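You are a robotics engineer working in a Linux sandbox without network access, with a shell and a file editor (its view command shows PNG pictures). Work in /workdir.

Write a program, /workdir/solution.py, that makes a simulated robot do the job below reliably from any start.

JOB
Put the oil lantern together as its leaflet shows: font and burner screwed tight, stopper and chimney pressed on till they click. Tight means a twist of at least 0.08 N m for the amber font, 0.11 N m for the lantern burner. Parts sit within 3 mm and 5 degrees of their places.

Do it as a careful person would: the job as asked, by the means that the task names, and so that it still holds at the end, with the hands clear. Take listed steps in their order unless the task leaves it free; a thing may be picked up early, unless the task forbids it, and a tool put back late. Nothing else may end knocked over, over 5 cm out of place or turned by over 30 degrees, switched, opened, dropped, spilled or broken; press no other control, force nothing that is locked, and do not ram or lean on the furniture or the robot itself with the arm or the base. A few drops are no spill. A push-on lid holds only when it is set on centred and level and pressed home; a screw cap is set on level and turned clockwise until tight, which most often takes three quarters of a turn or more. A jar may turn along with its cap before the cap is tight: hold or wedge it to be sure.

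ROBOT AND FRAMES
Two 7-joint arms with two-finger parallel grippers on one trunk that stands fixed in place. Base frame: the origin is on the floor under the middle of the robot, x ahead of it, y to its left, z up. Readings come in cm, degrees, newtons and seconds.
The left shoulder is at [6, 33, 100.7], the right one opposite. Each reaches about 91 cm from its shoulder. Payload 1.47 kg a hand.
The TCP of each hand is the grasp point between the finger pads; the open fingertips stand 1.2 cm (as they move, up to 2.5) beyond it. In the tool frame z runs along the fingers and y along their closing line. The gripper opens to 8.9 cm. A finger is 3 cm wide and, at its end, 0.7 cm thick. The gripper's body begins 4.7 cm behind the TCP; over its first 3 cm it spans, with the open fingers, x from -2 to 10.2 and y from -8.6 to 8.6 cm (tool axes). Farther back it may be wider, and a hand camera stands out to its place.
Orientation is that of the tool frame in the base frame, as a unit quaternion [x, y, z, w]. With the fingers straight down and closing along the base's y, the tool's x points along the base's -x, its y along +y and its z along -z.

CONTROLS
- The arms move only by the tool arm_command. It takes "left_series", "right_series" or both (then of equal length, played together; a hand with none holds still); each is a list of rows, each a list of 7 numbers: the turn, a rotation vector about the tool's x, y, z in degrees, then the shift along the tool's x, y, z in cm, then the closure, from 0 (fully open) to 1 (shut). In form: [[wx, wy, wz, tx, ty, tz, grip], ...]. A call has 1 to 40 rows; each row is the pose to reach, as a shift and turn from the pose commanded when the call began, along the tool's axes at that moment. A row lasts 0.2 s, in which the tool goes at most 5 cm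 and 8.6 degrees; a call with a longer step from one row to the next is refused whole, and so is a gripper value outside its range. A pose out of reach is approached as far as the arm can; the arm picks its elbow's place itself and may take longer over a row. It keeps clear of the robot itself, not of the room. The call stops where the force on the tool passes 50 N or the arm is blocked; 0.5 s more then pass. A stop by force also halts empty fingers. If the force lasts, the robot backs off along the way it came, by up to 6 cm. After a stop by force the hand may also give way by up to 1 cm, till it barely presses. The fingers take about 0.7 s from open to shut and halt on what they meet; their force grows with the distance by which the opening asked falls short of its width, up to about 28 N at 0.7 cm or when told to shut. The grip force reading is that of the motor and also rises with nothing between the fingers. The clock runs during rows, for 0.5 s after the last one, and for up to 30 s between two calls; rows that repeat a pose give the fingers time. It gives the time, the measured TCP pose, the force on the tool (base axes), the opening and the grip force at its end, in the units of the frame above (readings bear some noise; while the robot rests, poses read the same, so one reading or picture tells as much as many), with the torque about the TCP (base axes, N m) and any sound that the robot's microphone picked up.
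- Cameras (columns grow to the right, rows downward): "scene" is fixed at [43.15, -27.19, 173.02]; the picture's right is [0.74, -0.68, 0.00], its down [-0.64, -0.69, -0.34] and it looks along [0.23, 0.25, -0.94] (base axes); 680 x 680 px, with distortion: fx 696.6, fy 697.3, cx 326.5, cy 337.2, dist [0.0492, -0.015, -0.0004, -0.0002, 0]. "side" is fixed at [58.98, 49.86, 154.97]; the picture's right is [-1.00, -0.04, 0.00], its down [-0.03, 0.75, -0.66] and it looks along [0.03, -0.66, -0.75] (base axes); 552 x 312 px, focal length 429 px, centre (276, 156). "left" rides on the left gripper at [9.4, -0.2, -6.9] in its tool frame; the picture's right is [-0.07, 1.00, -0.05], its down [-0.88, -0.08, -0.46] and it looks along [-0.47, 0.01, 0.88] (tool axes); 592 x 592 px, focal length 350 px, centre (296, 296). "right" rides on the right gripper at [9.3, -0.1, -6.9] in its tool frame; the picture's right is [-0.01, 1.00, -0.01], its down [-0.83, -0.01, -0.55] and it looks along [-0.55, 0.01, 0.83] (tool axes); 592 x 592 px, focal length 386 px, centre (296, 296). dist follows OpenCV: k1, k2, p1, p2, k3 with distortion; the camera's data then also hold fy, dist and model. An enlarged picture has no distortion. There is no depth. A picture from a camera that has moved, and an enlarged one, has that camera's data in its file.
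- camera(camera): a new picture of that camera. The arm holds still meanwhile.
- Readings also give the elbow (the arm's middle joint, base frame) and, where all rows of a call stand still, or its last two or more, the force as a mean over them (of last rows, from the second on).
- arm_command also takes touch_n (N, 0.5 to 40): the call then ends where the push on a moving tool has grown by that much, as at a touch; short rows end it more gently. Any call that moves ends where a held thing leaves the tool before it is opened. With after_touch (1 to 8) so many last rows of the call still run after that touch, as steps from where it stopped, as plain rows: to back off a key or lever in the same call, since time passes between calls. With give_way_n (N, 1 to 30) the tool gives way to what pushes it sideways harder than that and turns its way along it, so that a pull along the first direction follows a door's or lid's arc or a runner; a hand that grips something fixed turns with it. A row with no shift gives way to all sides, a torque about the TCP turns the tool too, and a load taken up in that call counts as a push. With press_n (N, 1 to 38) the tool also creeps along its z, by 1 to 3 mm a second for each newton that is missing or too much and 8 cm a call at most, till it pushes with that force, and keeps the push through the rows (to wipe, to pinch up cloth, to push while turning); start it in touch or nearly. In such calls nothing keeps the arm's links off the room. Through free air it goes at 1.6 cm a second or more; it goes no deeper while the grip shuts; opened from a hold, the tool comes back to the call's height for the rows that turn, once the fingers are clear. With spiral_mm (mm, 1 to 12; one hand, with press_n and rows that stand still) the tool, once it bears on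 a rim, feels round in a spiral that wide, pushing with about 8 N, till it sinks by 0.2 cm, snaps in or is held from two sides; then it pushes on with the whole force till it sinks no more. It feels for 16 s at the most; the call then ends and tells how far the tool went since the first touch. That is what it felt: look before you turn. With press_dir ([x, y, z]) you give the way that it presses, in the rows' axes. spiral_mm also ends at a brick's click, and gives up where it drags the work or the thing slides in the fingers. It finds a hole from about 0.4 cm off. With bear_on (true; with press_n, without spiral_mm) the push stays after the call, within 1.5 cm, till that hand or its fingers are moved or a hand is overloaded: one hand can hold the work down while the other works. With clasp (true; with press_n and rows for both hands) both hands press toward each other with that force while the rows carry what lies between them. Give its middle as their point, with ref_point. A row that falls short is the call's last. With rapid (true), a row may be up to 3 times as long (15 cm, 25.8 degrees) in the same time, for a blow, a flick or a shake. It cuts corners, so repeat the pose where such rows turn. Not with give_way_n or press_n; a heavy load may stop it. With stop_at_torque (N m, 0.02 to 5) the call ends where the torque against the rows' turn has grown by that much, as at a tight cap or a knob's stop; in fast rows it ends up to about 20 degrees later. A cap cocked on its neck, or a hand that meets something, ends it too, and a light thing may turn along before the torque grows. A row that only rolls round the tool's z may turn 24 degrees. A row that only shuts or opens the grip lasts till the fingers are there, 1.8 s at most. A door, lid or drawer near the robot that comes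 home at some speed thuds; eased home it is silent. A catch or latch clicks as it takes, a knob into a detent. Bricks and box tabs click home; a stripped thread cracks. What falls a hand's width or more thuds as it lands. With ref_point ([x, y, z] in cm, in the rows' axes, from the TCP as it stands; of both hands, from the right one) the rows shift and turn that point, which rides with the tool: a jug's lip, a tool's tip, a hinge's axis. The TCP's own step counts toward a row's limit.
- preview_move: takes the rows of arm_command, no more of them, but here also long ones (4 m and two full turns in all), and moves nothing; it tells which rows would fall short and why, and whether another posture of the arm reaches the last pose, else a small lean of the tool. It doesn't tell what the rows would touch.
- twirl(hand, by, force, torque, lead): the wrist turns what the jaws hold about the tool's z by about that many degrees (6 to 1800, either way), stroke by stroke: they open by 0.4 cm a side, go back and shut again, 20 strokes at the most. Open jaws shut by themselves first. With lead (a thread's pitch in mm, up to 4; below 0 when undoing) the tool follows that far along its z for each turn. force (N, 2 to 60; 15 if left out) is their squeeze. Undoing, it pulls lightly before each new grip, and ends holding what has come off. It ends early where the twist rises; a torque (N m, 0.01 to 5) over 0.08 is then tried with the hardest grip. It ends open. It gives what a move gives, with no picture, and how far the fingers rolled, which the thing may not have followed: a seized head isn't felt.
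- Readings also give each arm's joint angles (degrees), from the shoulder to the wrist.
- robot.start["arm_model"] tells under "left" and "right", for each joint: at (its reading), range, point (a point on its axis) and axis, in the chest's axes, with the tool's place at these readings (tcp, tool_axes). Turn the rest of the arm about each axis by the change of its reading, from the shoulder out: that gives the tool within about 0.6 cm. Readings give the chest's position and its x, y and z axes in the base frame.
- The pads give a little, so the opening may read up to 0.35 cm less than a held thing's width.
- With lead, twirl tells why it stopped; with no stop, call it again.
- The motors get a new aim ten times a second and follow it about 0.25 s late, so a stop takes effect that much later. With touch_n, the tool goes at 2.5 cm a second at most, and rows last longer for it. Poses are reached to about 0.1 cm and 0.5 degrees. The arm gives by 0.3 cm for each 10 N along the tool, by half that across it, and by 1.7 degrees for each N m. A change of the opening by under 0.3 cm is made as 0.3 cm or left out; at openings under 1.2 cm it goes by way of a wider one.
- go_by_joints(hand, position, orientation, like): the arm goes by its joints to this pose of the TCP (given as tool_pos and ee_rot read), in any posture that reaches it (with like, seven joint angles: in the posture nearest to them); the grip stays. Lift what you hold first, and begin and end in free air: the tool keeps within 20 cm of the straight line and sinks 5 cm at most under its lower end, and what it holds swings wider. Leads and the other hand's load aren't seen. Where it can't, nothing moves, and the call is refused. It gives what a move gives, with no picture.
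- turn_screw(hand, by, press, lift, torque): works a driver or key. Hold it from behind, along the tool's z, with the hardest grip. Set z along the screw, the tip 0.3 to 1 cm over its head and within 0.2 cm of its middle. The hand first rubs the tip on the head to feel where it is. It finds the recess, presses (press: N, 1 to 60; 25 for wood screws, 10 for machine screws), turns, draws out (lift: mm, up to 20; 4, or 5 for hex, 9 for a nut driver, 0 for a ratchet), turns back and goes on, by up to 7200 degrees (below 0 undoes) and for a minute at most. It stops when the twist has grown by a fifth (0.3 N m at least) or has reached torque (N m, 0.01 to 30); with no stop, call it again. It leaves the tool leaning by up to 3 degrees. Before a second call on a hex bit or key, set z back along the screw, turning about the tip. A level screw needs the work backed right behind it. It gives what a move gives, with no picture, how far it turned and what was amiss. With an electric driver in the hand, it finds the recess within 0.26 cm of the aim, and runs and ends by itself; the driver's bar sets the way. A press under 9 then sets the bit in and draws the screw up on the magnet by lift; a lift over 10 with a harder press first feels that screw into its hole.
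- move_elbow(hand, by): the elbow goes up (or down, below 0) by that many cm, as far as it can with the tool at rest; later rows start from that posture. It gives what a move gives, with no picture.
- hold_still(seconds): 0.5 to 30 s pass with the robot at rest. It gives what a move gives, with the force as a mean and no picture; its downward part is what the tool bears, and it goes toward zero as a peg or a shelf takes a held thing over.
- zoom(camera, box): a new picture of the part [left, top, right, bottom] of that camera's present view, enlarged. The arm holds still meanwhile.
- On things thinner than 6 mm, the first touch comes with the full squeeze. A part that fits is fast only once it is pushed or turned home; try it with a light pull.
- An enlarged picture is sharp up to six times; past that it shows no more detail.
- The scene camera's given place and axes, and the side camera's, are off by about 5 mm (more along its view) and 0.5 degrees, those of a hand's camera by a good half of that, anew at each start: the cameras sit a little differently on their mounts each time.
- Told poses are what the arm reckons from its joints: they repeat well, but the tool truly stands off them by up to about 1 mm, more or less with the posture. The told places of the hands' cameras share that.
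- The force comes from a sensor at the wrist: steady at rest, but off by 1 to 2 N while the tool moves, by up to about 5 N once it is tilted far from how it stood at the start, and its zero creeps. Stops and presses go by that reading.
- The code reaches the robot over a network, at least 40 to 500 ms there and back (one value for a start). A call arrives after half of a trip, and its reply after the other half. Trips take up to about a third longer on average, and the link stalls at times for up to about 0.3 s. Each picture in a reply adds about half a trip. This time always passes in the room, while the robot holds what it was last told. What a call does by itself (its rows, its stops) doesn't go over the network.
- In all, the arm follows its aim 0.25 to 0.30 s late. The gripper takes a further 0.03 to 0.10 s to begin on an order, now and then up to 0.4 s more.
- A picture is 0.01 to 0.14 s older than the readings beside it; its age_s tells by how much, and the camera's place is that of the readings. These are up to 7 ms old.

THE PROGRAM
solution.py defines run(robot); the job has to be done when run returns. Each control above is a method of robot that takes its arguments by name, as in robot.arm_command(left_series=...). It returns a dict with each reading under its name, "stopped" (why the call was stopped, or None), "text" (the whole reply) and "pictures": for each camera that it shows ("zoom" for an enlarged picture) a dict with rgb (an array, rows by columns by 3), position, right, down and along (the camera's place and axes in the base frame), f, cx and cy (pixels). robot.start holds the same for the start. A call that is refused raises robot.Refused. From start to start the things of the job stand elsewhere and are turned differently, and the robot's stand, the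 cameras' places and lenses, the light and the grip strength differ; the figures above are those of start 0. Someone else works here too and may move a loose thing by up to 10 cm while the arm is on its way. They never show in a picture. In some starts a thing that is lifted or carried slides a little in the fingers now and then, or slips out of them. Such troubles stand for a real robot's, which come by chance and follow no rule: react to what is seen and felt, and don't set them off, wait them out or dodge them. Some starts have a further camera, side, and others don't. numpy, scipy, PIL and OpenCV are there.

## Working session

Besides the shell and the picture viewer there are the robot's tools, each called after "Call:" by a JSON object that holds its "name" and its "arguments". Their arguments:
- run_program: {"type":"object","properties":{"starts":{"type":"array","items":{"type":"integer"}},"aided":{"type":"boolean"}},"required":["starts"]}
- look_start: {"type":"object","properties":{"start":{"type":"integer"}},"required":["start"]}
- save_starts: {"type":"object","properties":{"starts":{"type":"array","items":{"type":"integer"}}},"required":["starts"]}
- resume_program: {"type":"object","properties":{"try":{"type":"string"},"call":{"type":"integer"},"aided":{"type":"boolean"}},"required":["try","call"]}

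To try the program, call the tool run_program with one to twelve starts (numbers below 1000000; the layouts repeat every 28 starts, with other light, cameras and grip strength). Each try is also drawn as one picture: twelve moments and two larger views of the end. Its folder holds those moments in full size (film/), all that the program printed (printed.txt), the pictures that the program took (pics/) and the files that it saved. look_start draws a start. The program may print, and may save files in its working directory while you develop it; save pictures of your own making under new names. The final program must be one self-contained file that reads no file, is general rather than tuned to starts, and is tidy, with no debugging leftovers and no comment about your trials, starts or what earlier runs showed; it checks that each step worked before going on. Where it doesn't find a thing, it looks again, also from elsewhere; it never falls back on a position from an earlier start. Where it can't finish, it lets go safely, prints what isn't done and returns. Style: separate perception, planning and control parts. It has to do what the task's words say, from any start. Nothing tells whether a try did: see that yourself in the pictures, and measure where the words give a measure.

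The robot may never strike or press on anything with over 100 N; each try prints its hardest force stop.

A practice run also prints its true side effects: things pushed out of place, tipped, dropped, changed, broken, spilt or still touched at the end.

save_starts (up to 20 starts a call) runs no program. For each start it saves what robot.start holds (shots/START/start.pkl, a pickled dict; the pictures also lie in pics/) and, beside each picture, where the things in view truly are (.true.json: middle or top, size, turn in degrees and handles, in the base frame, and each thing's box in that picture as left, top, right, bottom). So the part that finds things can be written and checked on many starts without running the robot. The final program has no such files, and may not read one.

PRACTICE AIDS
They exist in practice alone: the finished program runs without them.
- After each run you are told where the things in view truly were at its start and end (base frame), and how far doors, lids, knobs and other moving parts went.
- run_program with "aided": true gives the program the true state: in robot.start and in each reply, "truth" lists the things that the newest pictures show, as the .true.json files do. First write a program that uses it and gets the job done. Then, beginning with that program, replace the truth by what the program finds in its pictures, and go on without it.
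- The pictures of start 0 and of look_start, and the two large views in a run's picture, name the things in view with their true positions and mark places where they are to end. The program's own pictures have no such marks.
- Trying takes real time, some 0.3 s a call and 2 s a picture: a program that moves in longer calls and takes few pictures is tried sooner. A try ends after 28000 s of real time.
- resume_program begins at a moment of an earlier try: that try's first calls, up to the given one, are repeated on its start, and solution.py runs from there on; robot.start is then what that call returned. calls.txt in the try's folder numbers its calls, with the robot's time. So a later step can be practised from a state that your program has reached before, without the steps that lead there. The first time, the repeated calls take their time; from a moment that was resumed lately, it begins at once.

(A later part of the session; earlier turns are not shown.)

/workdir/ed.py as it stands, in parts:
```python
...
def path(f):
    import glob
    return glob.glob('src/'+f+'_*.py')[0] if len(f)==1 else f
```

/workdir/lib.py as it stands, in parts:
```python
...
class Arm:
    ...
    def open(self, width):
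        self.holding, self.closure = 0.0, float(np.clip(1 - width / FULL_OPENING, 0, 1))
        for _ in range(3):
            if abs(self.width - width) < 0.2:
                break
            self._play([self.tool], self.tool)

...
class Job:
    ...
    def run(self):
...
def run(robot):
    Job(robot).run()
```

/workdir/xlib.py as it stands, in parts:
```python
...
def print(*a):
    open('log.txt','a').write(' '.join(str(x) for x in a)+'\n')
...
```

Call:
{"name": "run_program", "arguments": {"starts": [220,221,222,223,224,225,226,227,228,229,230,231]}}

```text
start 220: the program ran to its end; ended at 906 s after 412 calls; force stops 0; side effects: none; picture: runs/034_start220/film.png
truly, at the start (base frame, cm): lantern foot middle [70.1, -10.4, 76.2], turned -101.0 degrees; shade ring middle [57.1, -9.5, 75.7], turned -86.0 degrees; round wick middle [56.6, 4.3, 76.1], turned 88.0 degrees; flame spreader middle [58.0, 0.3, 75.5], turned 31.0 degrees; opal shade middle [75.3, -31.8, 78.0], turned -83.0 degrees; amber font middle [69.1, 8.5, 77.3], turned 157.0 degrees; filler stopper middle [59.3, 14.1, 75.2], turned 56.0 degrees; lantern burner middle [58.5, 9.1, 76.9], turned -95.0 degrees; glass chimney middle [61.8, -24.4, 80.2], turned 150.0 degrees; burner holder middle [58.7, 7.2, 74.4], turned -95.0 degrees; red peg light middle [62.1, 23.6, 76.2], turned 169.0 degrees; yellow peg light middle [62.8, 27.0, 76.2], turned 169.0 degrees; blue peg light middle [66.0, 22.8, 76.2], turned 169.0 degrees; red peg light middle [66.7, 26.3, 76.2], turned 169.0 degrees; red peg light middle [63.5, 30.4, 76.2], turned 169.0 degrees; yellow peg light middle [67.3, 29.7, 76.2], turned 169.0 degrees
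truly, at the end (base frame, cm): lantern foot middle [63.4, -11.6, 76.2], turned -66.0 degrees; shade ring middle [63.4, -11.6, 85.9], turned -70.0 degrees; round wick middle [63.4, -11.6, 87.5], turned 68.0 degrees; flame spreader middle [63.4, -11.6, 88.9], turned 0.0 degrees; opal shade middle [63.4, -11.6, 90.9], turned -63.0 degrees; amber font middle [63.4, -11.6, 81.1], turned -38.0 degrees; filler stopper middle [65.7, -13.4, 83.5], turned -13.0 degrees; lantern burner middle [63.2, -12.0, 86.2], turned -22.0 degrees; glass chimney middle [63.4, -11.6, 92.6], turned 158.0 degrees

start 221: the program ran to its end; ended at 875 s after 410 calls; force stops 0; side effects: none; picture: runs/034_start221/film.png
truly, at the start (base frame, cm): lantern foot middle [72.6, -21.9, 76.7], turned -59.0 degrees; shade ring middle [55.1, -14.2, 76.2], turned -87.0 degrees; round wick middle [53.7, 1.4, 76.6], turned 6.0 degrees; flame spreader middle [55.5, -3.4, 76.0], turned -27.0 degrees; opal shade middle [72.8, 1.7, 78.6], turned -102.0 degrees; amber font middle [73.8, -37.1, 77.9], turned 94.0 degrees; filler stopper middle [54.2, 11.5, 75.6], turned 26.0 degrees; lantern burner middle [54.3, 6.0, 77.4], turned -85.0 degrees; glass chimney middle [63.4, -37.6, 81.0], turned -179.0 degrees; burner holder middle [54.8, 4.0, 74.8], turned -85.0 degrees; red peg light middle [65.2, 15.7, 76.4], turned -169.0 degrees; yellow peg light middle [64.5, 19.1, 76.4], turned -169.0 degrees; red peg light middle [63.9, 22.5, 76.4], turned -169.0 degrees; blue peg light middle [63.2, 25.9, 76.4], turned -169.0 degrees; yellow peg light middle [62.5, 29.3, 76.4], turned -169.0 degrees; blue peg light middle [69.0, 16.5, 76.4], turned -169.0 degrees
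truly, at the end (base frame, cm): lantern foot middle [66.4, -22.5, 76.7], turned 161.0 degrees; shade ring middle [66.4, -22.5, 87.2], turned -112.0 degrees; round wick middle [66.4, -22.6, 88.8], turned -8.0 degrees; flame spreader middle [66.4, -22.5, 90.3], turned -47.0 degrees; opal shade middle [66.4, -22.5, 92.6], turned -122.0 degrees; amber font middle [66.4, -22.5, 81.9], turned 39.0 degrees; filler stopper middle [68.8, -20.5, 84.5], turned 15.0 degrees; lantern burner middle [66.0, -22.4, 87.5], turned -114.0 degrees; glass chimney middle [66.4, -22.5, 94.4], turned -170.0 degrees

start 222: the program ran to its end; ended at 773 s after 398 calls; force stops 0; side effects: none; picture: runs/034_start222/film.png
truly, at the start (base frame, cm): lantern foot middle [75.3, -18.6, 77.1], turned -146.0 degrees; shade ring middle [58.2, -13.9, 76.6], turned -99.0 degrees; round wick middle [63.2, 1.4, 77.0], turned -27.0 degrees; flame spreader middle [63.4, -3.6, 76.4], turned 17.0 degrees; opal shade middle [74.3, -37.3, 79.0], turned -115.0 degrees; amber font middle [80.2, 3.3, 78.3], turned 176.0 degrees; filler stopper middle [67.6, 10.6, 76.0], turned 88.0 degrees; lantern burner middle [65.7, 5.5, 77.8], turned -107.0 degrees; glass chimney middle [61.1, -28.2, 81.4], turned 147.0 degrees; red peg light middle [56.9, 22.8, 77.0], turned 144.0 degrees; blue peg light middle [60.1, 20.4, 77.0], turned 144.0 degrees; yellow peg light middle [59.0, 25.7, 77.0], turned 144.0 degrees; red peg light middle [62.2, 23.3, 77.0], turned 144.0 degrees; burner holder middle [65.5, 3.5, 75.3], turned -107.0 degrees; red peg light middle [61.1, 28.6, 77.0], turned 144.0 degrees; yellow peg light middle [64.3, 26.2, 77.0], turned 144.0 degrees
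truly, at the end (base frame, cm): lantern foot middle [64.5, -16.0, 77.1], turned -146.0 degrees; shade ring middle [64.5, -16.0, 87.5], turned -91.0 degrees; round wick middle [64.6, -16.0, 89.1], turned -39.0 degrees; flame spreader middle [64.6, -16.0, 90.6], turned -15.0 degrees; opal shade middle [64.5, -16.0, 92.8], turned -98.0 degrees; amber font middle [64.5, -16.0, 82.3], turned -60.0 degrees; filler stopper middle [66.1, -18.7, 84.9], turned -2.0 degrees; lantern burner middle [64.6, -16.4, 87.7], turned 3.0 degrees; glass chimney middle [64.5, -16.0, 94.6], turned 156.0 degrees

start 223: the program ran to its end; ended at 898 s after 460 calls; force stops 0; side effects: none; picture: runs/034_start223/film.png
truly, at the start (base frame, cm): lantern foot middle [72.1, -12.9, 75.4], turned -106.0 degrees; shade ring middle [58.6, -16.4, 75.0], turned -80.0 degrees; round wick middle [56.6, 0.7, 75.3], turned 91.0 degrees; flame spreader middle [56.5, -2.6, 74.8], turned -141.0 degrees; opal shade middle [75.5, -39.8, 77.2], turned -84.0 degrees; amber font middle [74.0, -0.6, 76.6], turned 114.0 degrees; filler stopper middle [60.1, 10.9, 74.4], turned 139.0 degrees; lantern burner middle [58.4, 6.0, 76.1], turned -105.0 degrees; glass chimney middle [65.3, -36.7, 79.5], turned -179.0 degrees; burner holder middle [58.3, 4.1, 73.7], turned -105.0 degrees; red peg light middle [65.2, 17.6, 75.4], turned -168.0 degrees; yellow peg light middle [64.4, 21.0, 75.4], turned -168.0 degrees; red peg light middle [63.7, 24.4, 75.4], turned -168.0 degrees; blue peg light middle [69.0, 18.4, 75.4], turned -168.0 degrees; blue peg light middle [63.0, 27.8, 75.4], turned -168.0 degrees; red peg light middle [68.3, 21.8, 75.4], turned -168.0 degrees
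truly, at the end (base frame, cm): lantern foot middle [65.6, -19.7, 75.4], turned -135.0 degrees; shade ring middle [65.6, -19.7, 85.2], turned -57.0 degrees; round wick middle [65.6, -19.8, 86.8], turned 38.0 degrees; flame spreader middle [65.6, -19.7, 88.2], turned -163.0 degrees; opal shade middle [65.5, -19.7, 90.3], turned -62.0 degrees; amber font middle [65.6, -19.7, 80.3], turned 66.0 degrees; filler stopper middle [66.8, -17.1, 82.8], turned 156.0 degrees; lantern burner middle [65.8, -19.5, 85.5], turned 136.0 degrees; glass chimney middle [65.6, -19.7, 91.9], turned -171.0 degrees

start 224: the program ran to its end; ended at 839 s after 407 calls; force stops 0; side effects: none; picture: runs/034_start224/film.png
truly, at the start (base frame, cm): lantern foot middle [73.2, -10.7, 76.0], turned -137.0 degrees; shade ring middle [56.2, -11.7, 75.6], turned -106.0 degrees; round wick middle [59.4, 1.4, 75.9], turned -154.0 degrees; flame spreader middle [62.4, -1.5, 75.4], turned 145.0 degrees; opal shade middle [71.5, -25.7, 77.9], turned -116.0 degrees; amber font middle [79.2, 3.9, 77.3], turned 104.0 degrees; filler stopper middle [56.8, 11.8, 75.0], turned -60.0 degrees; lantern burner middle [58.5, 6.8, 76.8], turned -67.0 degrees; glass chimney middle [58.5, -28.6, 80.2], turned -174.0 degrees; burner holder middle [59.6, 5.1, 74.3], turned -67.0 degrees; red peg light middle [58.6, 23.8, 75.7], turned -169.0 degrees; yellow peg light middle [58.0, 26.9, 75.7], turned -169.0 degrees; blue peg light middle [62.1, 24.4, 75.7], turned -169.0 degrees; red peg light middle [57.5, 30.0, 75.7], turned -169.0 degrees; red peg light middle [61.5, 27.6, 75.7], turned -169.0 degrees; blue peg light middle [56.9, 33.2, 75.7], turned -169.0 degrees
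truly, at the end (base frame, cm): lantern foot middle [60.9, -14.6, 76.0], turned -149.0 degrees; shade ring middle [60.9, -14.6, 86.2], turned -153.0 degrees; round wick middle [60.9, -14.6, 87.7], turned -170.0 degrees; flame spreader middle [60.9, -14.6, 89.2], turned 129.0 degrees; opal shade middle [60.9, -14.6, 91.4], turned -107.0 degrees; amber font middle [60.9, -14.6, 81.1], turned 89.0 degrees; filler stopper middle [61.0, -11.6, 83.6], turned -33.0 degrees; lantern burner middle [60.5, -14.6, 86.4], turned -86.0 degrees; glass chimney middle [60.9, -14.6, 93.1], turned -160.0 degrees; yellow peg light middle [56.3, 36.3, 75.7], turned -169.0 degrees; blue peg light middle [56.9, 33.2, 75.7], turned -169.0 degrees

start 225: the program ran to its end; ended at 776 s after 382 calls; force stops 0; side effects: none; picture: runs/034_start225/film.png
truly, at the start (base frame, cm): lantern foot middle [70.5, -16.9, 75.6], turned -107.0 degrees; shade ring middle [52.3, -17.2, 75.2], turned -75.0 degrees; round wick middle [53.5, -1.0, 75.5], turned -70.0 degrees; flame spreader middle [55.0, -4.3, 74.9], turned 8.0 degrees; opal shade middle [69.1, -31.0, 77.5], turned -107.0 degrees; amber font middle [75.5, 5.9, 76.9], turned -179.0 degrees; filler stopper middle [57.0, 10.4, 74.5], turned -157.0 degrees; lantern burner middle [55.9, 5.1, 76.4], turned -98.0 degrees; glass chimney middle [58.7, -33.2, 79.9], turned -159.0 degrees; burner holder middle [56.0, 3.0, 73.8], turned -98.0 degrees; red peg light middle [57.3, 16.8, 75.3], turned 175.0 degrees; yellow peg light middle [57.6, 20.1, 75.3], turned 175.0 degrees; blue peg light middle [60.9, 16.5, 75.3], turned 175.0 degrees; red peg light middle [57.9, 23.3, 75.3], turned 175.0 degrees; red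 peg light middle [61.2, 19.7, 75.3], turned 175.0 degrees; blue peg light middle [58.2, 26.5, 75.3], turned 175.0 degrees
truly, at the end (base frame, cm): lantern foot middle [64.6, -16.0, 75.6], turned 29.0 degrees; shade ring middle [64.6, -15.9, 86.0], turned -44.0 degrees; round wick middle [64.5, -16.0, 87.7], turned -126.0 degrees; flame spreader middle [64.6, -16.0, 89.2], turned -8.0 degrees; opal shade middle [64.6, -16.0, 91.4], turned -90.0 degrees; amber font middle [64.6, -16.0, 80.8], turned -27.0 degrees; filler stopper middle [67.3, -17.4, 83.4], turned 149.0 degrees; lantern burner middle [64.2, -15.9, 86.3], turned -99.0 degrees; glass chimney middle [64.6, -16.0, 93.2], turned -145.0 degrees

start 226: the program ran to its end; ended at 819 s after 421 calls; force stops 0; side effects: none; picture: runs/034_start226/film.png
truly, at the start (base frame, cm): lantern foot middle [71.2, -3.3, 75.8], turned -110.0 degrees; shade ring middle [53.4, 8.9, 75.4], turned -137.0 degrees; round wick middle [68.5, 20.3, 75.7], turned -68.0 degrees; flame spreader middle [66.4, 18.3, 75.1], turned 42.0 degrees; opal shade middle [47.9, -15.6, 77.7], turned -141.0 degrees; amber font middle [83.6, 15.8, 77.1], turned 114.0 degrees; filler stopper middle [76.7, 29.0, 74.7], turned -146.0 degrees; lantern burner middle [72.7, 25.4, 76.6], turned -136.0 degrees; glass chimney middle [45.4, 2.0, 80.1], turned 119.0 degrees; burner holder middle [71.6, 23.7, 74.0], turned -134.0 degrees; lantern leaflet middle [81.2, -20.8, 87.0], turned -137.0 degrees
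truly, at the end (base frame, cm): lantern foot middle [59.5, 3.6, 75.8], turned -118.0 degrees; shade ring middle [59.5, 3.6, 86.3], turned -159.0 degrees; round wick middle [59.4, 3.5, 87.9], turned -114.0 degrees; flame spreader middle [59.4, 3.6, 89.4], turned 27.0 degrees; opal shade middle [59.4, 3.6, 91.7], turned -124.0 degrees; amber font middle [59.5, 3.6, 81.1], turned -20.0 degrees; filler stopper middle [62.4, 2.5, 83.7], turned -177.0 degrees; lantern burner middle [59.9, 3.5, 86.6], turned 76.0 degrees; glass chimney middle [59.5, 3.6, 93.5], turned 133.0 degrees

start 227: the program ran to its end; ended at 860 s after 413 calls; force stops 0; side effects: none; picture: runs/034_start227/film.png
truly, at the start (base frame, cm): lantern foot middle [70.1, -11.6, 76.0], turned -71.0 degrees; shade ring middle [54.6, -12.3, 75.5], turned -109.0 degrees; round wick middle [58.7, 6.6, 75.9], turned 134.0 degrees; flame spreader middle [57.7, 2.2, 75.3], turned -1.0 degrees; opal shade middle [77.2, -31.3, 77.8], turned -98.0 degrees; amber font middle [74.2, 7.1, 77.2], turned 140.0 degrees; filler stopper middle [59.1, 16.2, 75.0], turned 16.0 degrees; lantern burner middle [58.2, 11.1, 76.7], turned -96.0 degrees; glass chimney middle [57.7, -26.5, 80.0], turned -177.0 degrees; red peg light middle [53.2, 30.5, 75.9], turned 149.0 degrees; burner holder middle [58.4, 9.2, 74.2], turned -96.0 degrees; blue peg light middle [56.6, 28.6, 75.9], turned 149.0 degrees; yellow peg light middle [55.0, 33.5, 75.9], turned 149.0 degrees; red peg light middle [58.4, 31.5, 75.9], turned 149.0 degrees; red peg light middle [56.8, 36.5, 75.9], turned 149.0 degrees; yellow peg light middle [60.1, 34.5, 75.9], turned 149.0 degrees
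truly, at the end (base frame, cm): lantern foot middle [64.0, -13.9, 76.0], turned -83.0 degrees; shade ring middle [64.0, -13.9, 85.9], turned 171.0 degrees; round wick middle [64.0, -13.9, 87.4], turned 108.0 degrees; flame spreader middle [64.0, -13.9, 88.8], turned -17.0 degrees; opal shade middle [64.0, -13.9, 90.9], turned -79.0 degrees; amber font middle [64.0, -13.9, 80.9], turned -64.0 degrees; filler stopper middle [65.3, -16.6, 83.4], turned -89.0 degrees; lantern burner middle [64.0, -14.3, 86.1], turned 3.0 degrees; glass chimney middle [64.0, -13.9, 92.6], turned -173.0 degrees; red peg light middle [53.2, 30.5, 75.9], turned 149.0 degrees; yellow peg light middle [55.0, 33.5, 75.9], turned 149.0 degrees; red peg light middle [56.8, 36.5, 75.9], turned 149.0 degrees; blue peg light middle [58.6, 39.5, 75.9], turned 149.0 degrees

start 228: the program ran to its end; ended at 864 s after 439 calls; force stops 0; side effects: none; picture: runs/034_start228/film.png
truly, at the start (base frame, cm): lantern foot middle [75.4, -13.8, 76.3], turned -112.0 degrees; shade ring middle [58.9, -14.1, 75.9], turned -114.0 degrees; round wick middle [58.2, 1.4, 76.2], turned 106.0 degrees; flame spreader middle [59.8, -3.1, 75.6], turned -118.0 degrees; opal shade middle [72.9, 10.5, 78.2], turned -103.0 degrees; amber font middle [68.4, -28.9, 77.6], turned -177.0 degrees; filler stopper middle [57.1, 11.2, 75.3], turned -5.0 degrees; lantern burner middle [57.7, 5.9, 77.1], turned -71.0 degrees; glass chimney middle [56.4, -28.7, 80.5], turned 161.0 degrees; burner holder middle [58.4, 4.1, 74.5], turned -79.0 degrees; red peg light middle [63.4, 25.0, 76.1], turned 176.0 degrees; yellow peg light middle [63.6, 28.3, 76.1], turned 176.0 degrees; blue peg light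 middle [67.1, 24.7, 76.1], turned 176.0 degrees; red peg light middle [63.8, 31.6, 76.1], turned 176.0 degrees; red peg light middle [67.3, 28.0, 76.1], turned 176.0 degrees; yellow peg light middle [67.5, 31.3, 76.1], turned 176.0 degrees
truly, at the end (base frame, cm): lantern foot middle [65.4, -19.2, 76.3], turned -78.0 degrees; shade ring middle [65.5, -19.2, 86.6], turned -153.0 degrees; round wick middle [65.5, -19.3, 88.2], turned 80.0 degrees; flame spreader middle [65.5, -19.2, 89.6], turned -135.0 degrees; opal shade middle [65.4, -19.2, 91.8], turned -112.0 degrees; amber font middle [65.4, -19.2, 81.4], turned -29.0 degrees; filler stopper middle [68.1, -20.7, 84.0], turned -65.0 degrees; lantern burner middle [65.3, -19.6, 86.8], turned -13.0 degrees; glass chimney middle [65.4, -19.2, 93.5], turned 175.0 degrees

start 229: the program ran to its end; ended at 857 s after 377 calls; force stops 0; side effects: none; picture: runs/034_start229/film.png
truly, at the start (base frame, cm): lantern foot middle [68.9, -18.7, 77.2], turned -86.0 degrees; shade ring middle [53.7, -16.2, 76.7], turned -99.0 degrees; round wick middle [53.1, 1.4, 77.1], turned -68.0 degrees; flame spreader middle [53.6, -3.0, 76.5], turned -178.0 degrees; opal shade middle [70.0, 3.1, 79.1], turned -133.0 degrees; amber font middle [65.5, -38.0, 78.5], turned 156.0 degrees; filler stopper middle [55.1, 11.9, 76.1], turned 123.0 degrees; lantern burner middle [54.2, 6.6, 78.0], turned -119.0 degrees; glass chimney middle [55.9, -26.2, 81.5], turned 166.0 degrees; burner holder middle [54.4, 4.5, 75.3], turned -96.0 degrees; blue peg light middle [61.6, 31.5, 76.9], turned -143.0 degrees; red peg light middle [63.6, 28.8, 76.9], turned -143.0 degrees; yellow peg light middle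 [59.7, 34.1, 76.9], turned -143.0 degrees; yellow peg light middle [65.5, 26.2, 76.9], turned -143.0 degrees; red peg light middle [67.5, 23.5, 76.9], turned -143.0 degrees; peg holder middle [65.1, 29.9, 75.5], turned -53.0 degrees
truly, at the end (base frame, cm): lantern foot middle [64.8, -16.1, 77.2], turned -88.0 degrees; shade ring middle [64.7, -16.1, 87.7], turned -113.0 degrees; round wick middle [64.8, -16.2, 89.3], turned -88.0 degrees; flame spreader middle [64.7, -16.2, 90.8], turned 172.0 degrees; opal shade middle [64.7, -16.2, 93.1], turned -148.0 degrees; amber font middle [64.8, -16.1, 82.4], turned 14.0 degrees; filler stopper middle [67.8, -15.4, 85.0], turned 97.0 degrees; lantern burner middle [65.1, -16.4, 88.0], turned 54.0 degrees; glass chimney middle [64.8, -16.1, 94.9], turned 176.0 degrees

start 230: the program ran to its end; ended at 902 s after 402 calls; force stops 0; side effects: none; picture: runs/034_start230/film.png
truly, at the start (base frame, cm): lantern foot middle [73.1, -7.6, 76.0], turned -77.0 degrees; shade ring middle [58.9, -10.9, 75.6], turned -107.0 degrees; round wick middle [55.6, 4.2, 75.9], turned -143.0 degrees; flame spreader middle [55.8, -0.5, 75.4], turned 36.0 degrees; opal shade middle [72.3, -28.7, 77.9], turned -90.0 degrees; amber font middle [76.8, 10.6, 77.3], turned 144.0 degrees; filler stopper middle [56.5, 14.1, 75.0], turned 14.0 degrees; lantern burner middle [55.9, 8.8, 76.8], turned -93.0 degrees; glass chimney middle [61.2, -22.4, 80.3], turned 152.0 degrees; burner holder middle [56.2, 6.8, 74.2], turned -93.0 degrees; blue peg light middle [61.7, 19.9, 76.0], turned 129.0 degrees; red peg light middle [59.2, 23.1, 76.0], turned 129.0 degrees; red peg light middle [64.5, 22.2, 76.0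], turned 129.0 degrees; yellow peg light middle [62.0, 25.4, 76.0], turned 129.0 degrees; yellow peg light middle [67.3, 24.5, 76.0], turned 129.0 degrees; red peg light middle [64.8, 27.7, 76.0], turned 129.0 degrees
truly, at the end (base frame, cm): lantern foot middle [62.9, -10.4, 76.0], turned 152.0 degrees; shade ring middle [62.9, -10.4, 86.3], turned -95.0 degrees; round wick middle [62.8, -10.3, 87.9], turned -158.0 degrees; flame spreader middle [62.8, -10.4, 89.4], turned -19.0 degrees; opal shade middle [62.9, -10.4, 91.6], turned -64.0 degrees; amber font middle [62.9, -10.4, 81.2], turned 55.0 degrees; filler stopper middle [64.6, -7.9, 83.7], turned 21.0 degrees; lantern burner middle [62.5, -10.4, 86.6], turned -89.0 degrees; glass chimney middle [62.9, -10.4, 93.3], turned 166.0 degrees

start 231: the program ran to its end; ended at 841 s after 415 calls; force stops 0; side effects: none; picture: runs/034_start231/film.png
truly, at the start (base frame, cm): lantern foot middle [73.9, -12.5, 76.8], turned -86.0 degrees; shade ring middle [56.2, -13.3, 76.4], turned -72.0 degrees; round wick middle [57.3, 4.9, 76.7], turned -74.0 degrees; flame spreader middle [57.1, 0.5, 76.1], turned -152.0 degrees; opal shade middle [67.3, -32.3, 78.7], turned -77.0 degrees; amber font middle [74.3, 5.0, 78.1], turned 128.0 degrees; filler stopper middle [58.6, 15.0, 75.8], turned -20.0 degrees; lantern burner middle [57.7, 9.7, 77.6], turned -96.0 degrees; glass chimney middle [51.6, -25.1, 81.0], turned -162.0 degrees; burner holder middle [57.9, 7.8, 75.0], turned -96.0 degrees; red peg light middle [62.1, 24.7, 76.8], turned -158.0 degrees; yellow peg light middle [60.7, 28.1, 76.8], turned -158.0 degrees; red peg light middle [59.4, 31.4, 76.8], turned -158.0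 degrees; blue peg light middle [65.8, 26.2, 76.8], turned -158.0 degrees; red peg light middle [64.5, 29.6, 76.8], turned -158.0 degrees; blue peg light middle [58.1, 34.8, 76.8], turned -158.0 degrees
truly, at the end (base frame, cm): lantern foot middle [64.6, -15.6, 76.8], turned -33.0 degrees; shade ring middle [64.6, -15.6, 87.0], turned -63.0 degrees; round wick middle [64.5, -15.6, 88.6], turned -97.0 degrees; flame spreader middle [64.6, -15.6, 90.1], turned -165.0 degrees; opal shade middle [64.5, -15.6, 92.3], turned -60.0 degrees; amber font middle [64.6, -15.6, 81.9], turned -32.0 degrees; filler stopper middle [67.2, -17.2, 84.5], turned -83.0 degrees; lantern burner middle [64.5, -16.0, 87.3], turned -11.0 degrees; glass chimney middle [64.6, -15.6, 94.0], turned -155.0 degrees; yellow peg light middle [56.7, 38.1, 76.8], turned -158.0 degrees; top star middle [57.1, 54.2, 77.8], turned -70.0 degrees; blue peg light middle [58.1, 34.8, 76.8], turned -158.0 degrees
```

```bash
cd /workdir; cmp solution.py runs/034_start220/solution.py && echo same; wc -c runs/034_*/printed.txt | tail -13 | tr '\n' ' '; echo; ls runs/034_start220 runs/034_start220/film; grep -n twirl runs/034_start220/calls.txt | cut -c1-250; sed -n '100,103p' runs/034_start220/calls.txt | cut -c1-250; grep -ciE "snap|thud|left the tool" runs/034_*/calls.txt | tr '\n' ' '
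```

```text
same
0 runs/034_start220/printed.txt 0 runs/034_start221/printed.txt 0 runs/034_start222/printed.txt 0 runs/034_start223/printed.txt 0 runs/034_start224/printed.txt 0 runs/034_start225/printed.txt 0 runs/034_start226/printed.txt 0 runs/034_start227/printed.txt 0 runs/034_start228/printed.txt 0 runs/034_start229/printed.txt 0 runs/034_start230/printed.txt 0 runs/034_start231/printed.txt 0 total 
runs/034_start220:
calls.txt
film
film.png
pics
printed.txt
solution.py

runs/034_start220/film:
00_0s.png
01_36s.png
02_86s.png
03_117s.png
04_187s.png
05_317s.png
06_442s.png
07_630s.png
08_700s.png
09_747s.png
10_852s.png
11_906s.png
93:93 239.7 s twirl
99:99 266.8 s twirl
251:251 598.0 s twirl
257:257 623.8 s twirl
100 271.1 s arm_command
101 272.7 s arm_command
102 274.2 s arm_command
103 275.7 s arm_command
runs/034_start220/calls.txt:0 runs/034_start221/calls.txt:0 runs/034_start222/calls.txt:0 runs/034_start223/calls.txt:0 runs/034_start224/calls.txt:0 runs/034_start225/calls.txt:0 runs/034_start226/calls.txt:0 runs/034_start227/calls.txt:0 runs/034_start228/calls.txt:0 runs/034_start229/calls.txt:0 runs/034_start230/calls.txt:0 runs/034_start231/calls.txt:0 
```

```bash
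cd /workdir && python3 - <<'EOF'
import glob,re
for d in sorted(glob.glob('runs/034_*')):
    C=[l.split() for l in open(d+'/calls.txt') if re.match(r'\d+ ',l)]
    out=[]
    for i,c in enumerate(C):
        if c[3]=='go_by_joints' and 45<i<len(C)-4:
            out.append((c[0],c[1],''.join(x[3][0] for x in C[i+1:i+16])))
    print(d[-3:], 'twirls',sum(c[3]=='twirl' for c in C), out)
EOF
ls runs/034_start220/pics | sed -n '12,20p'; cat mont.py
```

```text
220 twirls 4 []
221 twirls 4 []
222 twirls 4 []
223 twirls 4 [('59', '108.1', 'aczzzzzzzzzzaza'), ('114', '191.3', 'aczzzzzzzzzzaza')]
224 twirls 4 []
225 twirls 4 []
226 twirls 2 [('77', '140.1', 'aczzzzzzzzzzaza')]
227 twirls 4 [('187', '399.4', 'aczzzzzzzzazaaz')]
228 twirls 4 [('213', '419.8', 'aczzzzzzzzazaaz')]
229 twirls 4 []
230 twirls 4 []
231 twirls 4 []
012_right.png
013_zoom.json
013_zoom.png
015_zoom.json
015_zoom.png
018_zoom.json
018_zoom.png
021_zoom.json
021_zoom.png
import sys,cv2,numpy as np
out,cols,size=sys.argv[1],int(sys.argv[2]),int(sys.argv[3])
ims=[]
for f in sys.argv[4:]:
    im=cv2.imread(f); h,w=im.shape[:2]; k=size/max(h,w)
    im=cv2.resize(im,(round(w*k),round(h*k)),interpolation=cv2.INTER_AREA if k<1 else cv2.INTER_CUBIC)
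    c=np.zeros((size,size,3),np.uint8); c[:im.shape[0],:im.shape[1]]=im
    cv2.putText(c,f.replace('runs/','').replace('/pics','')[-34:-4],(4,14),0,0.45,(0,255,255),1)
    ims.append(c)
while len(ims)%cols: ims.append(np.zeros_like(ims[0]))
cv2.imwrite(out,np.vstack([np.hstack(ims[i:i+cols]) for i in range(0,len(ims),cols)]))
```

```bash
cd /workdir && python3 - <<'EOF'
import glob,subprocess,os
fs=[]
for s,n in ((223,59),(223,114),(226,77),(227,187),(228,213)):
    d=f'runs/034_start{s}'; P=sorted(glob.glob(d+'/pics/*_scene.png')); num=lambda f:int(os.path.basename(f)[:3])
    a=[f for f in P if num(f)<n][-1]; b=[f for f in P if num(f)>n][0]
    Z=[f for f in sorted(glob.glob(d+'/pics/*_zoom.png')) if num(f)>n]
    nxt=[num(f) for f in P if num(f)>n][1]; z=[f for f in Z if num(f)<nxt][-1]
    C=[l.split() for l in open(d+'/calls.txt') if l[0].isdigit()]
    print(s,n,''.join(c[3][0] for c in C if num(a)-4<=int(c[0])<=n))
    fs.append((a,b,z))
subprocess.run(['python3','mont.py','v/a.png','5','330']+[f[k] for k in range(3) for f in fs])
subprocess.run(['python3','mont.py','v/b.png','6','270']+[sorted(glob.glob(d+'/pics/*_zoom.png'))[-1] for d in sorted(glob.glob('runs/034_*'))])
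EOF
```

```text
223 59 zzzzacazazazazaaag
223 114 zazczaaaaaaaaaaag
226 77 haaaacazazazazaaag
227 187 aaaazaaaahaaaaaaaaaazacazazazazaaag
228 213 aaazaaaahaaaaaaaaaaaaaaaaaaazcazcaaaaaaaaaaaag
```

View /workdir/v/a.png

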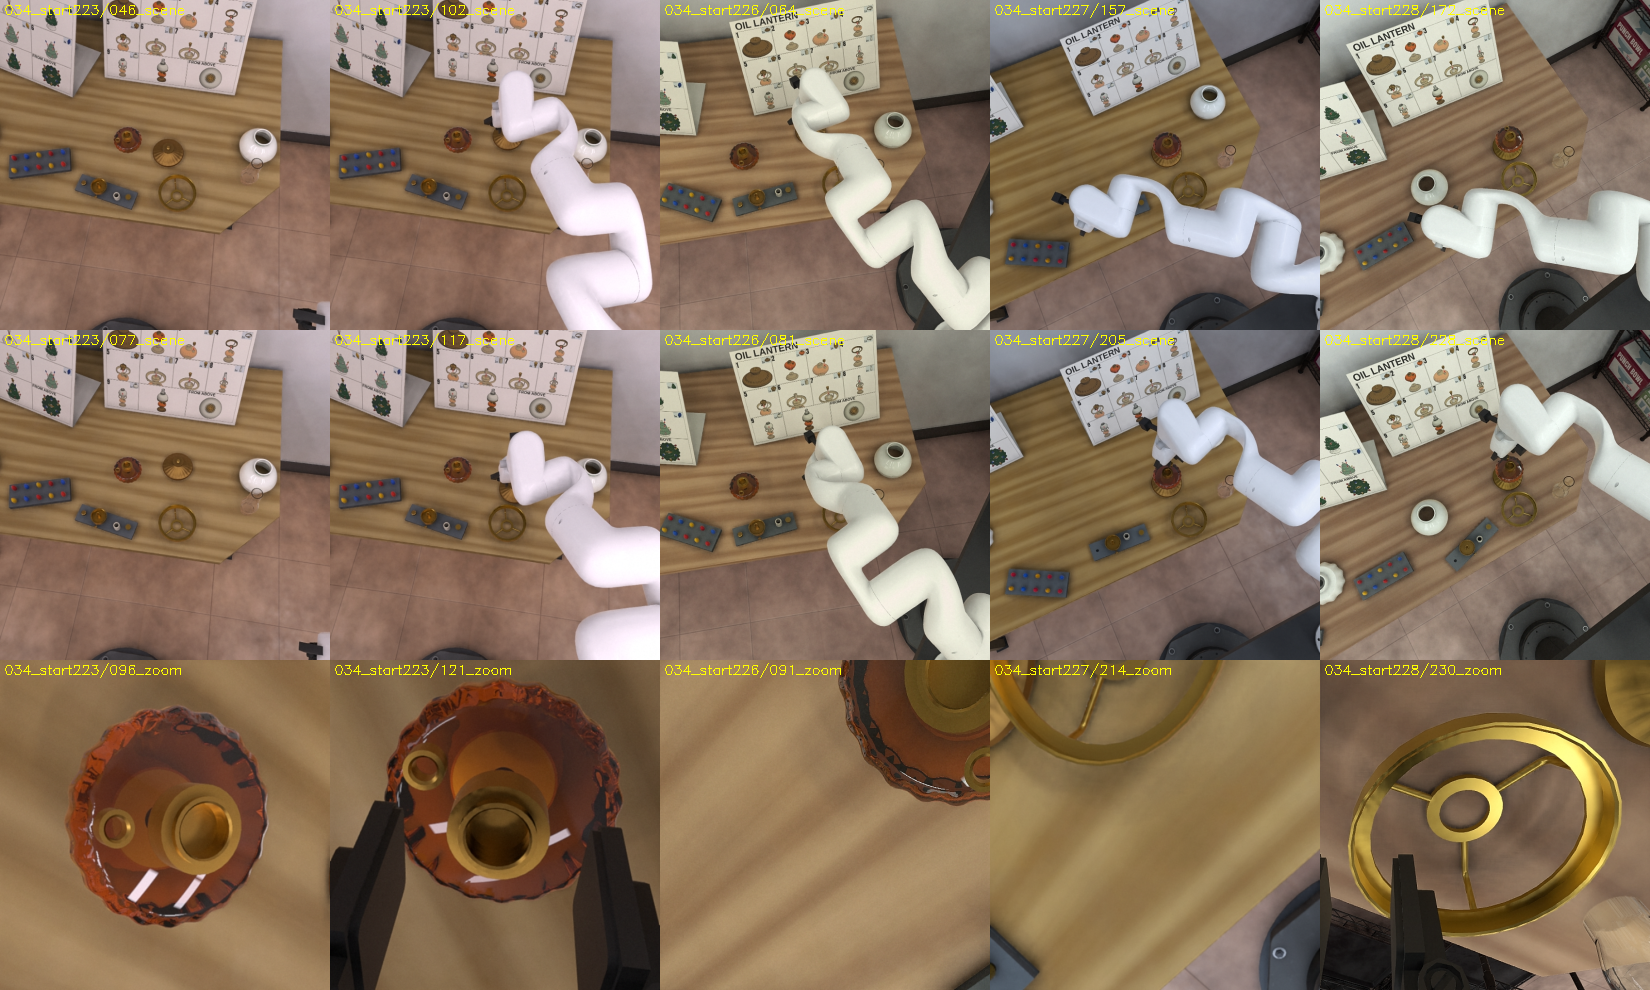

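View /workdir/v/b.png

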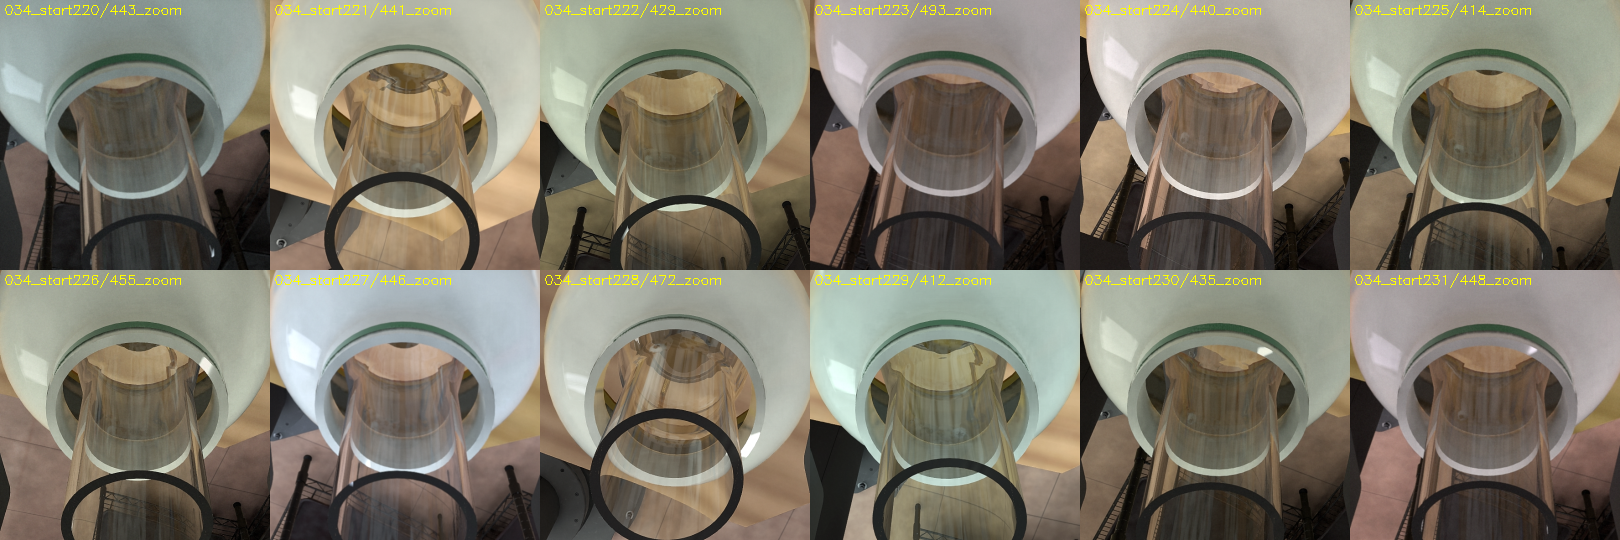

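```bash
cd /workdir && python3 - <<'EOF'
import glob,subprocess,os
fs=[]
for s,n in ((223,59),(223,114),(226,77),(227,187),(228,213)):
    d=f'runs/034_start{s}'
    C=[l.split() for l in open(d+'/calls.txt') if l[0].isdigit()]
    P=[f for f in sorted(glob.glob(d+'/pics/*.png')) if not os.path.basename(f).startswith('000')]
    K=[int(c[0]) for c in C if c[3] in('camera','zoom')]; assert len(K)==len(P),(len(K),len(P))
    S=[(k,f) for k,f in zip(K,P) if 'scene' in f]
    before=[f for k,f in S if k<n]; a=before[-2] if n in(114,213) else before[-1]
    fs.append((a,[f for k,f in S if k>n][0]))
    if n in(114,213): print(s,[(c[3][0],round(float(c[1])-float(p[1]),1)) for p,c in zip(C,C[1:]) if n-14<=int(c[0])<=n])
subprocess.run(['python3','mont.py','v/a.png','5','330']+[f[k] for k in range(2) for f in fs])
EOF
W=110 ./af 032_120 '!! set_on Slipped' 12 . | sed -E 's/ q [-0-9 ]+/ /'
```

```text
223 [('z', 0.1), ('c', 0.4), ('z', 0.2), ('a', 1.6), ('a', 2.2), ('a', 2.2), ('a', 2.1), ('a', 1.6), ('a', 2.2), ('a', 2.3), ('a', 1.1), ('a', 1.2), ('a', 2.5), ('a', 5.3), ('g', 1.2)]
228 [('z', 0.1), ('c', 0.2), ('a', 1.5), ('a', 2.3), ('a', 2.2), ('a', 2.2), ('a', 2.3), ('a', 1.4), ('a', 2.3), ('a', 2.0), ('a', 1.0), ('a', 1.3), ('a', 2.2), ('a', 4.8), ('g', 1.2)]
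 TRUE amber font [74.3, -32.8, 78.9] tilt 0 z [75.4, 82.4]
 #73 122.70 set_on/lift 8 [ 74.31 -32.91 83.23] F [-0.1 0. -1.9] M 0.01 w 3.19 
 TRUE amber font [71.4, -25.1, 78.2] tilt 16 z [73.3, 83.2]
 #74 125.50 set_on/travel 23 [ 71.32 -25.02 84.27] F [-0.2 -0.4 2.9] M 0.01 w 0.00 st
!! set_on Slipped a part slipped out of the fingers 
> put_back
 TRUE amber font [71.5, -25.4, 78.2] tilt 12 z [73.6, 82.7]
 #75 126.50 let_go/open 1 [ 71.31 -24.99 84.25] F [ 0.4 -0.4 1.9] M 0.01 w 1.01 
 #76 127.80 let_go/rise 3 [ 71.3 -24.99 84.25] F [ 0.5 -0.5 2. ] M 0.01 w 1.01 
> survey font
 TRUE amber font [71.9, -26.0, 77.9] tilt 0 z [74.4, 81.4]
 #77 130.20 park/travel 9 [ 71.21 -25.04 93.29] F [-0.1 -0. -0. ] M 0.00 w 1.01 
```

View /workdir/v/a.png

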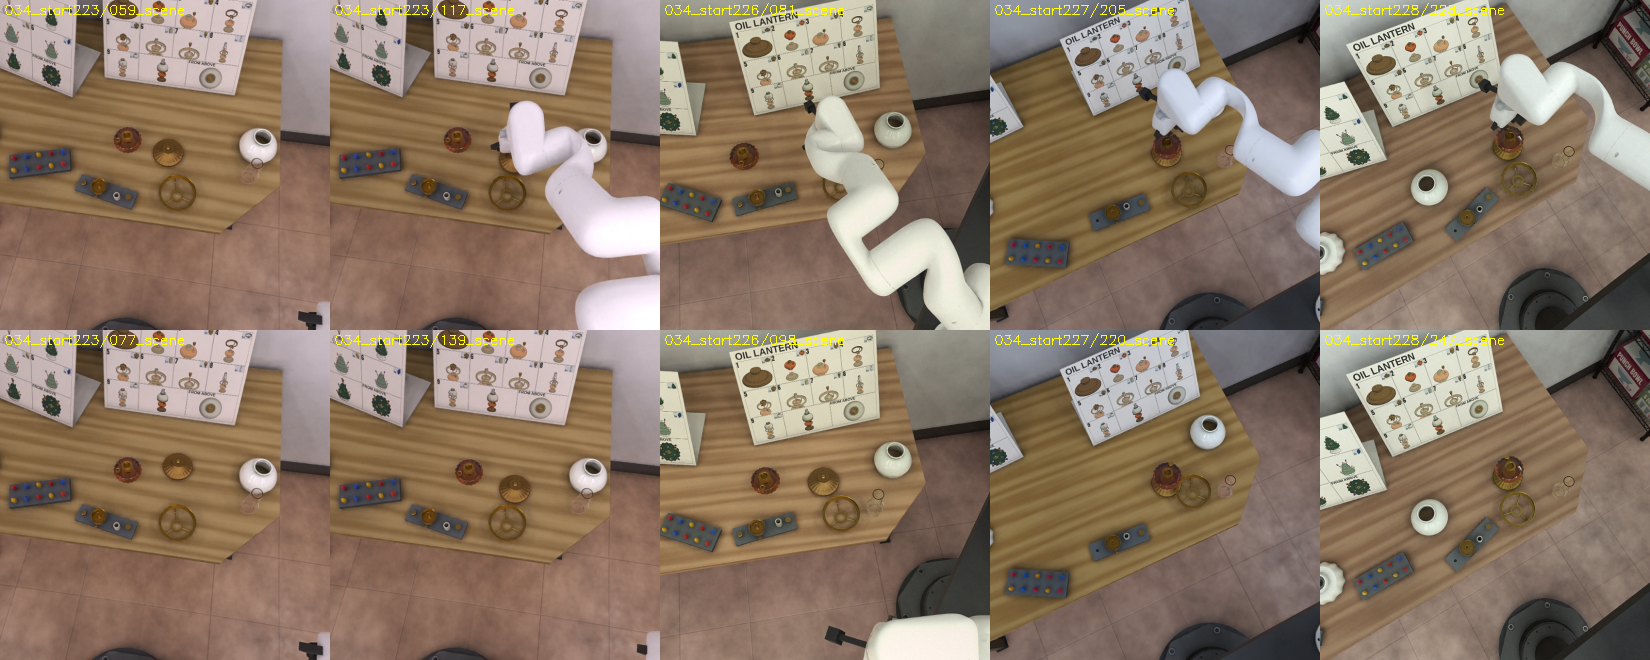

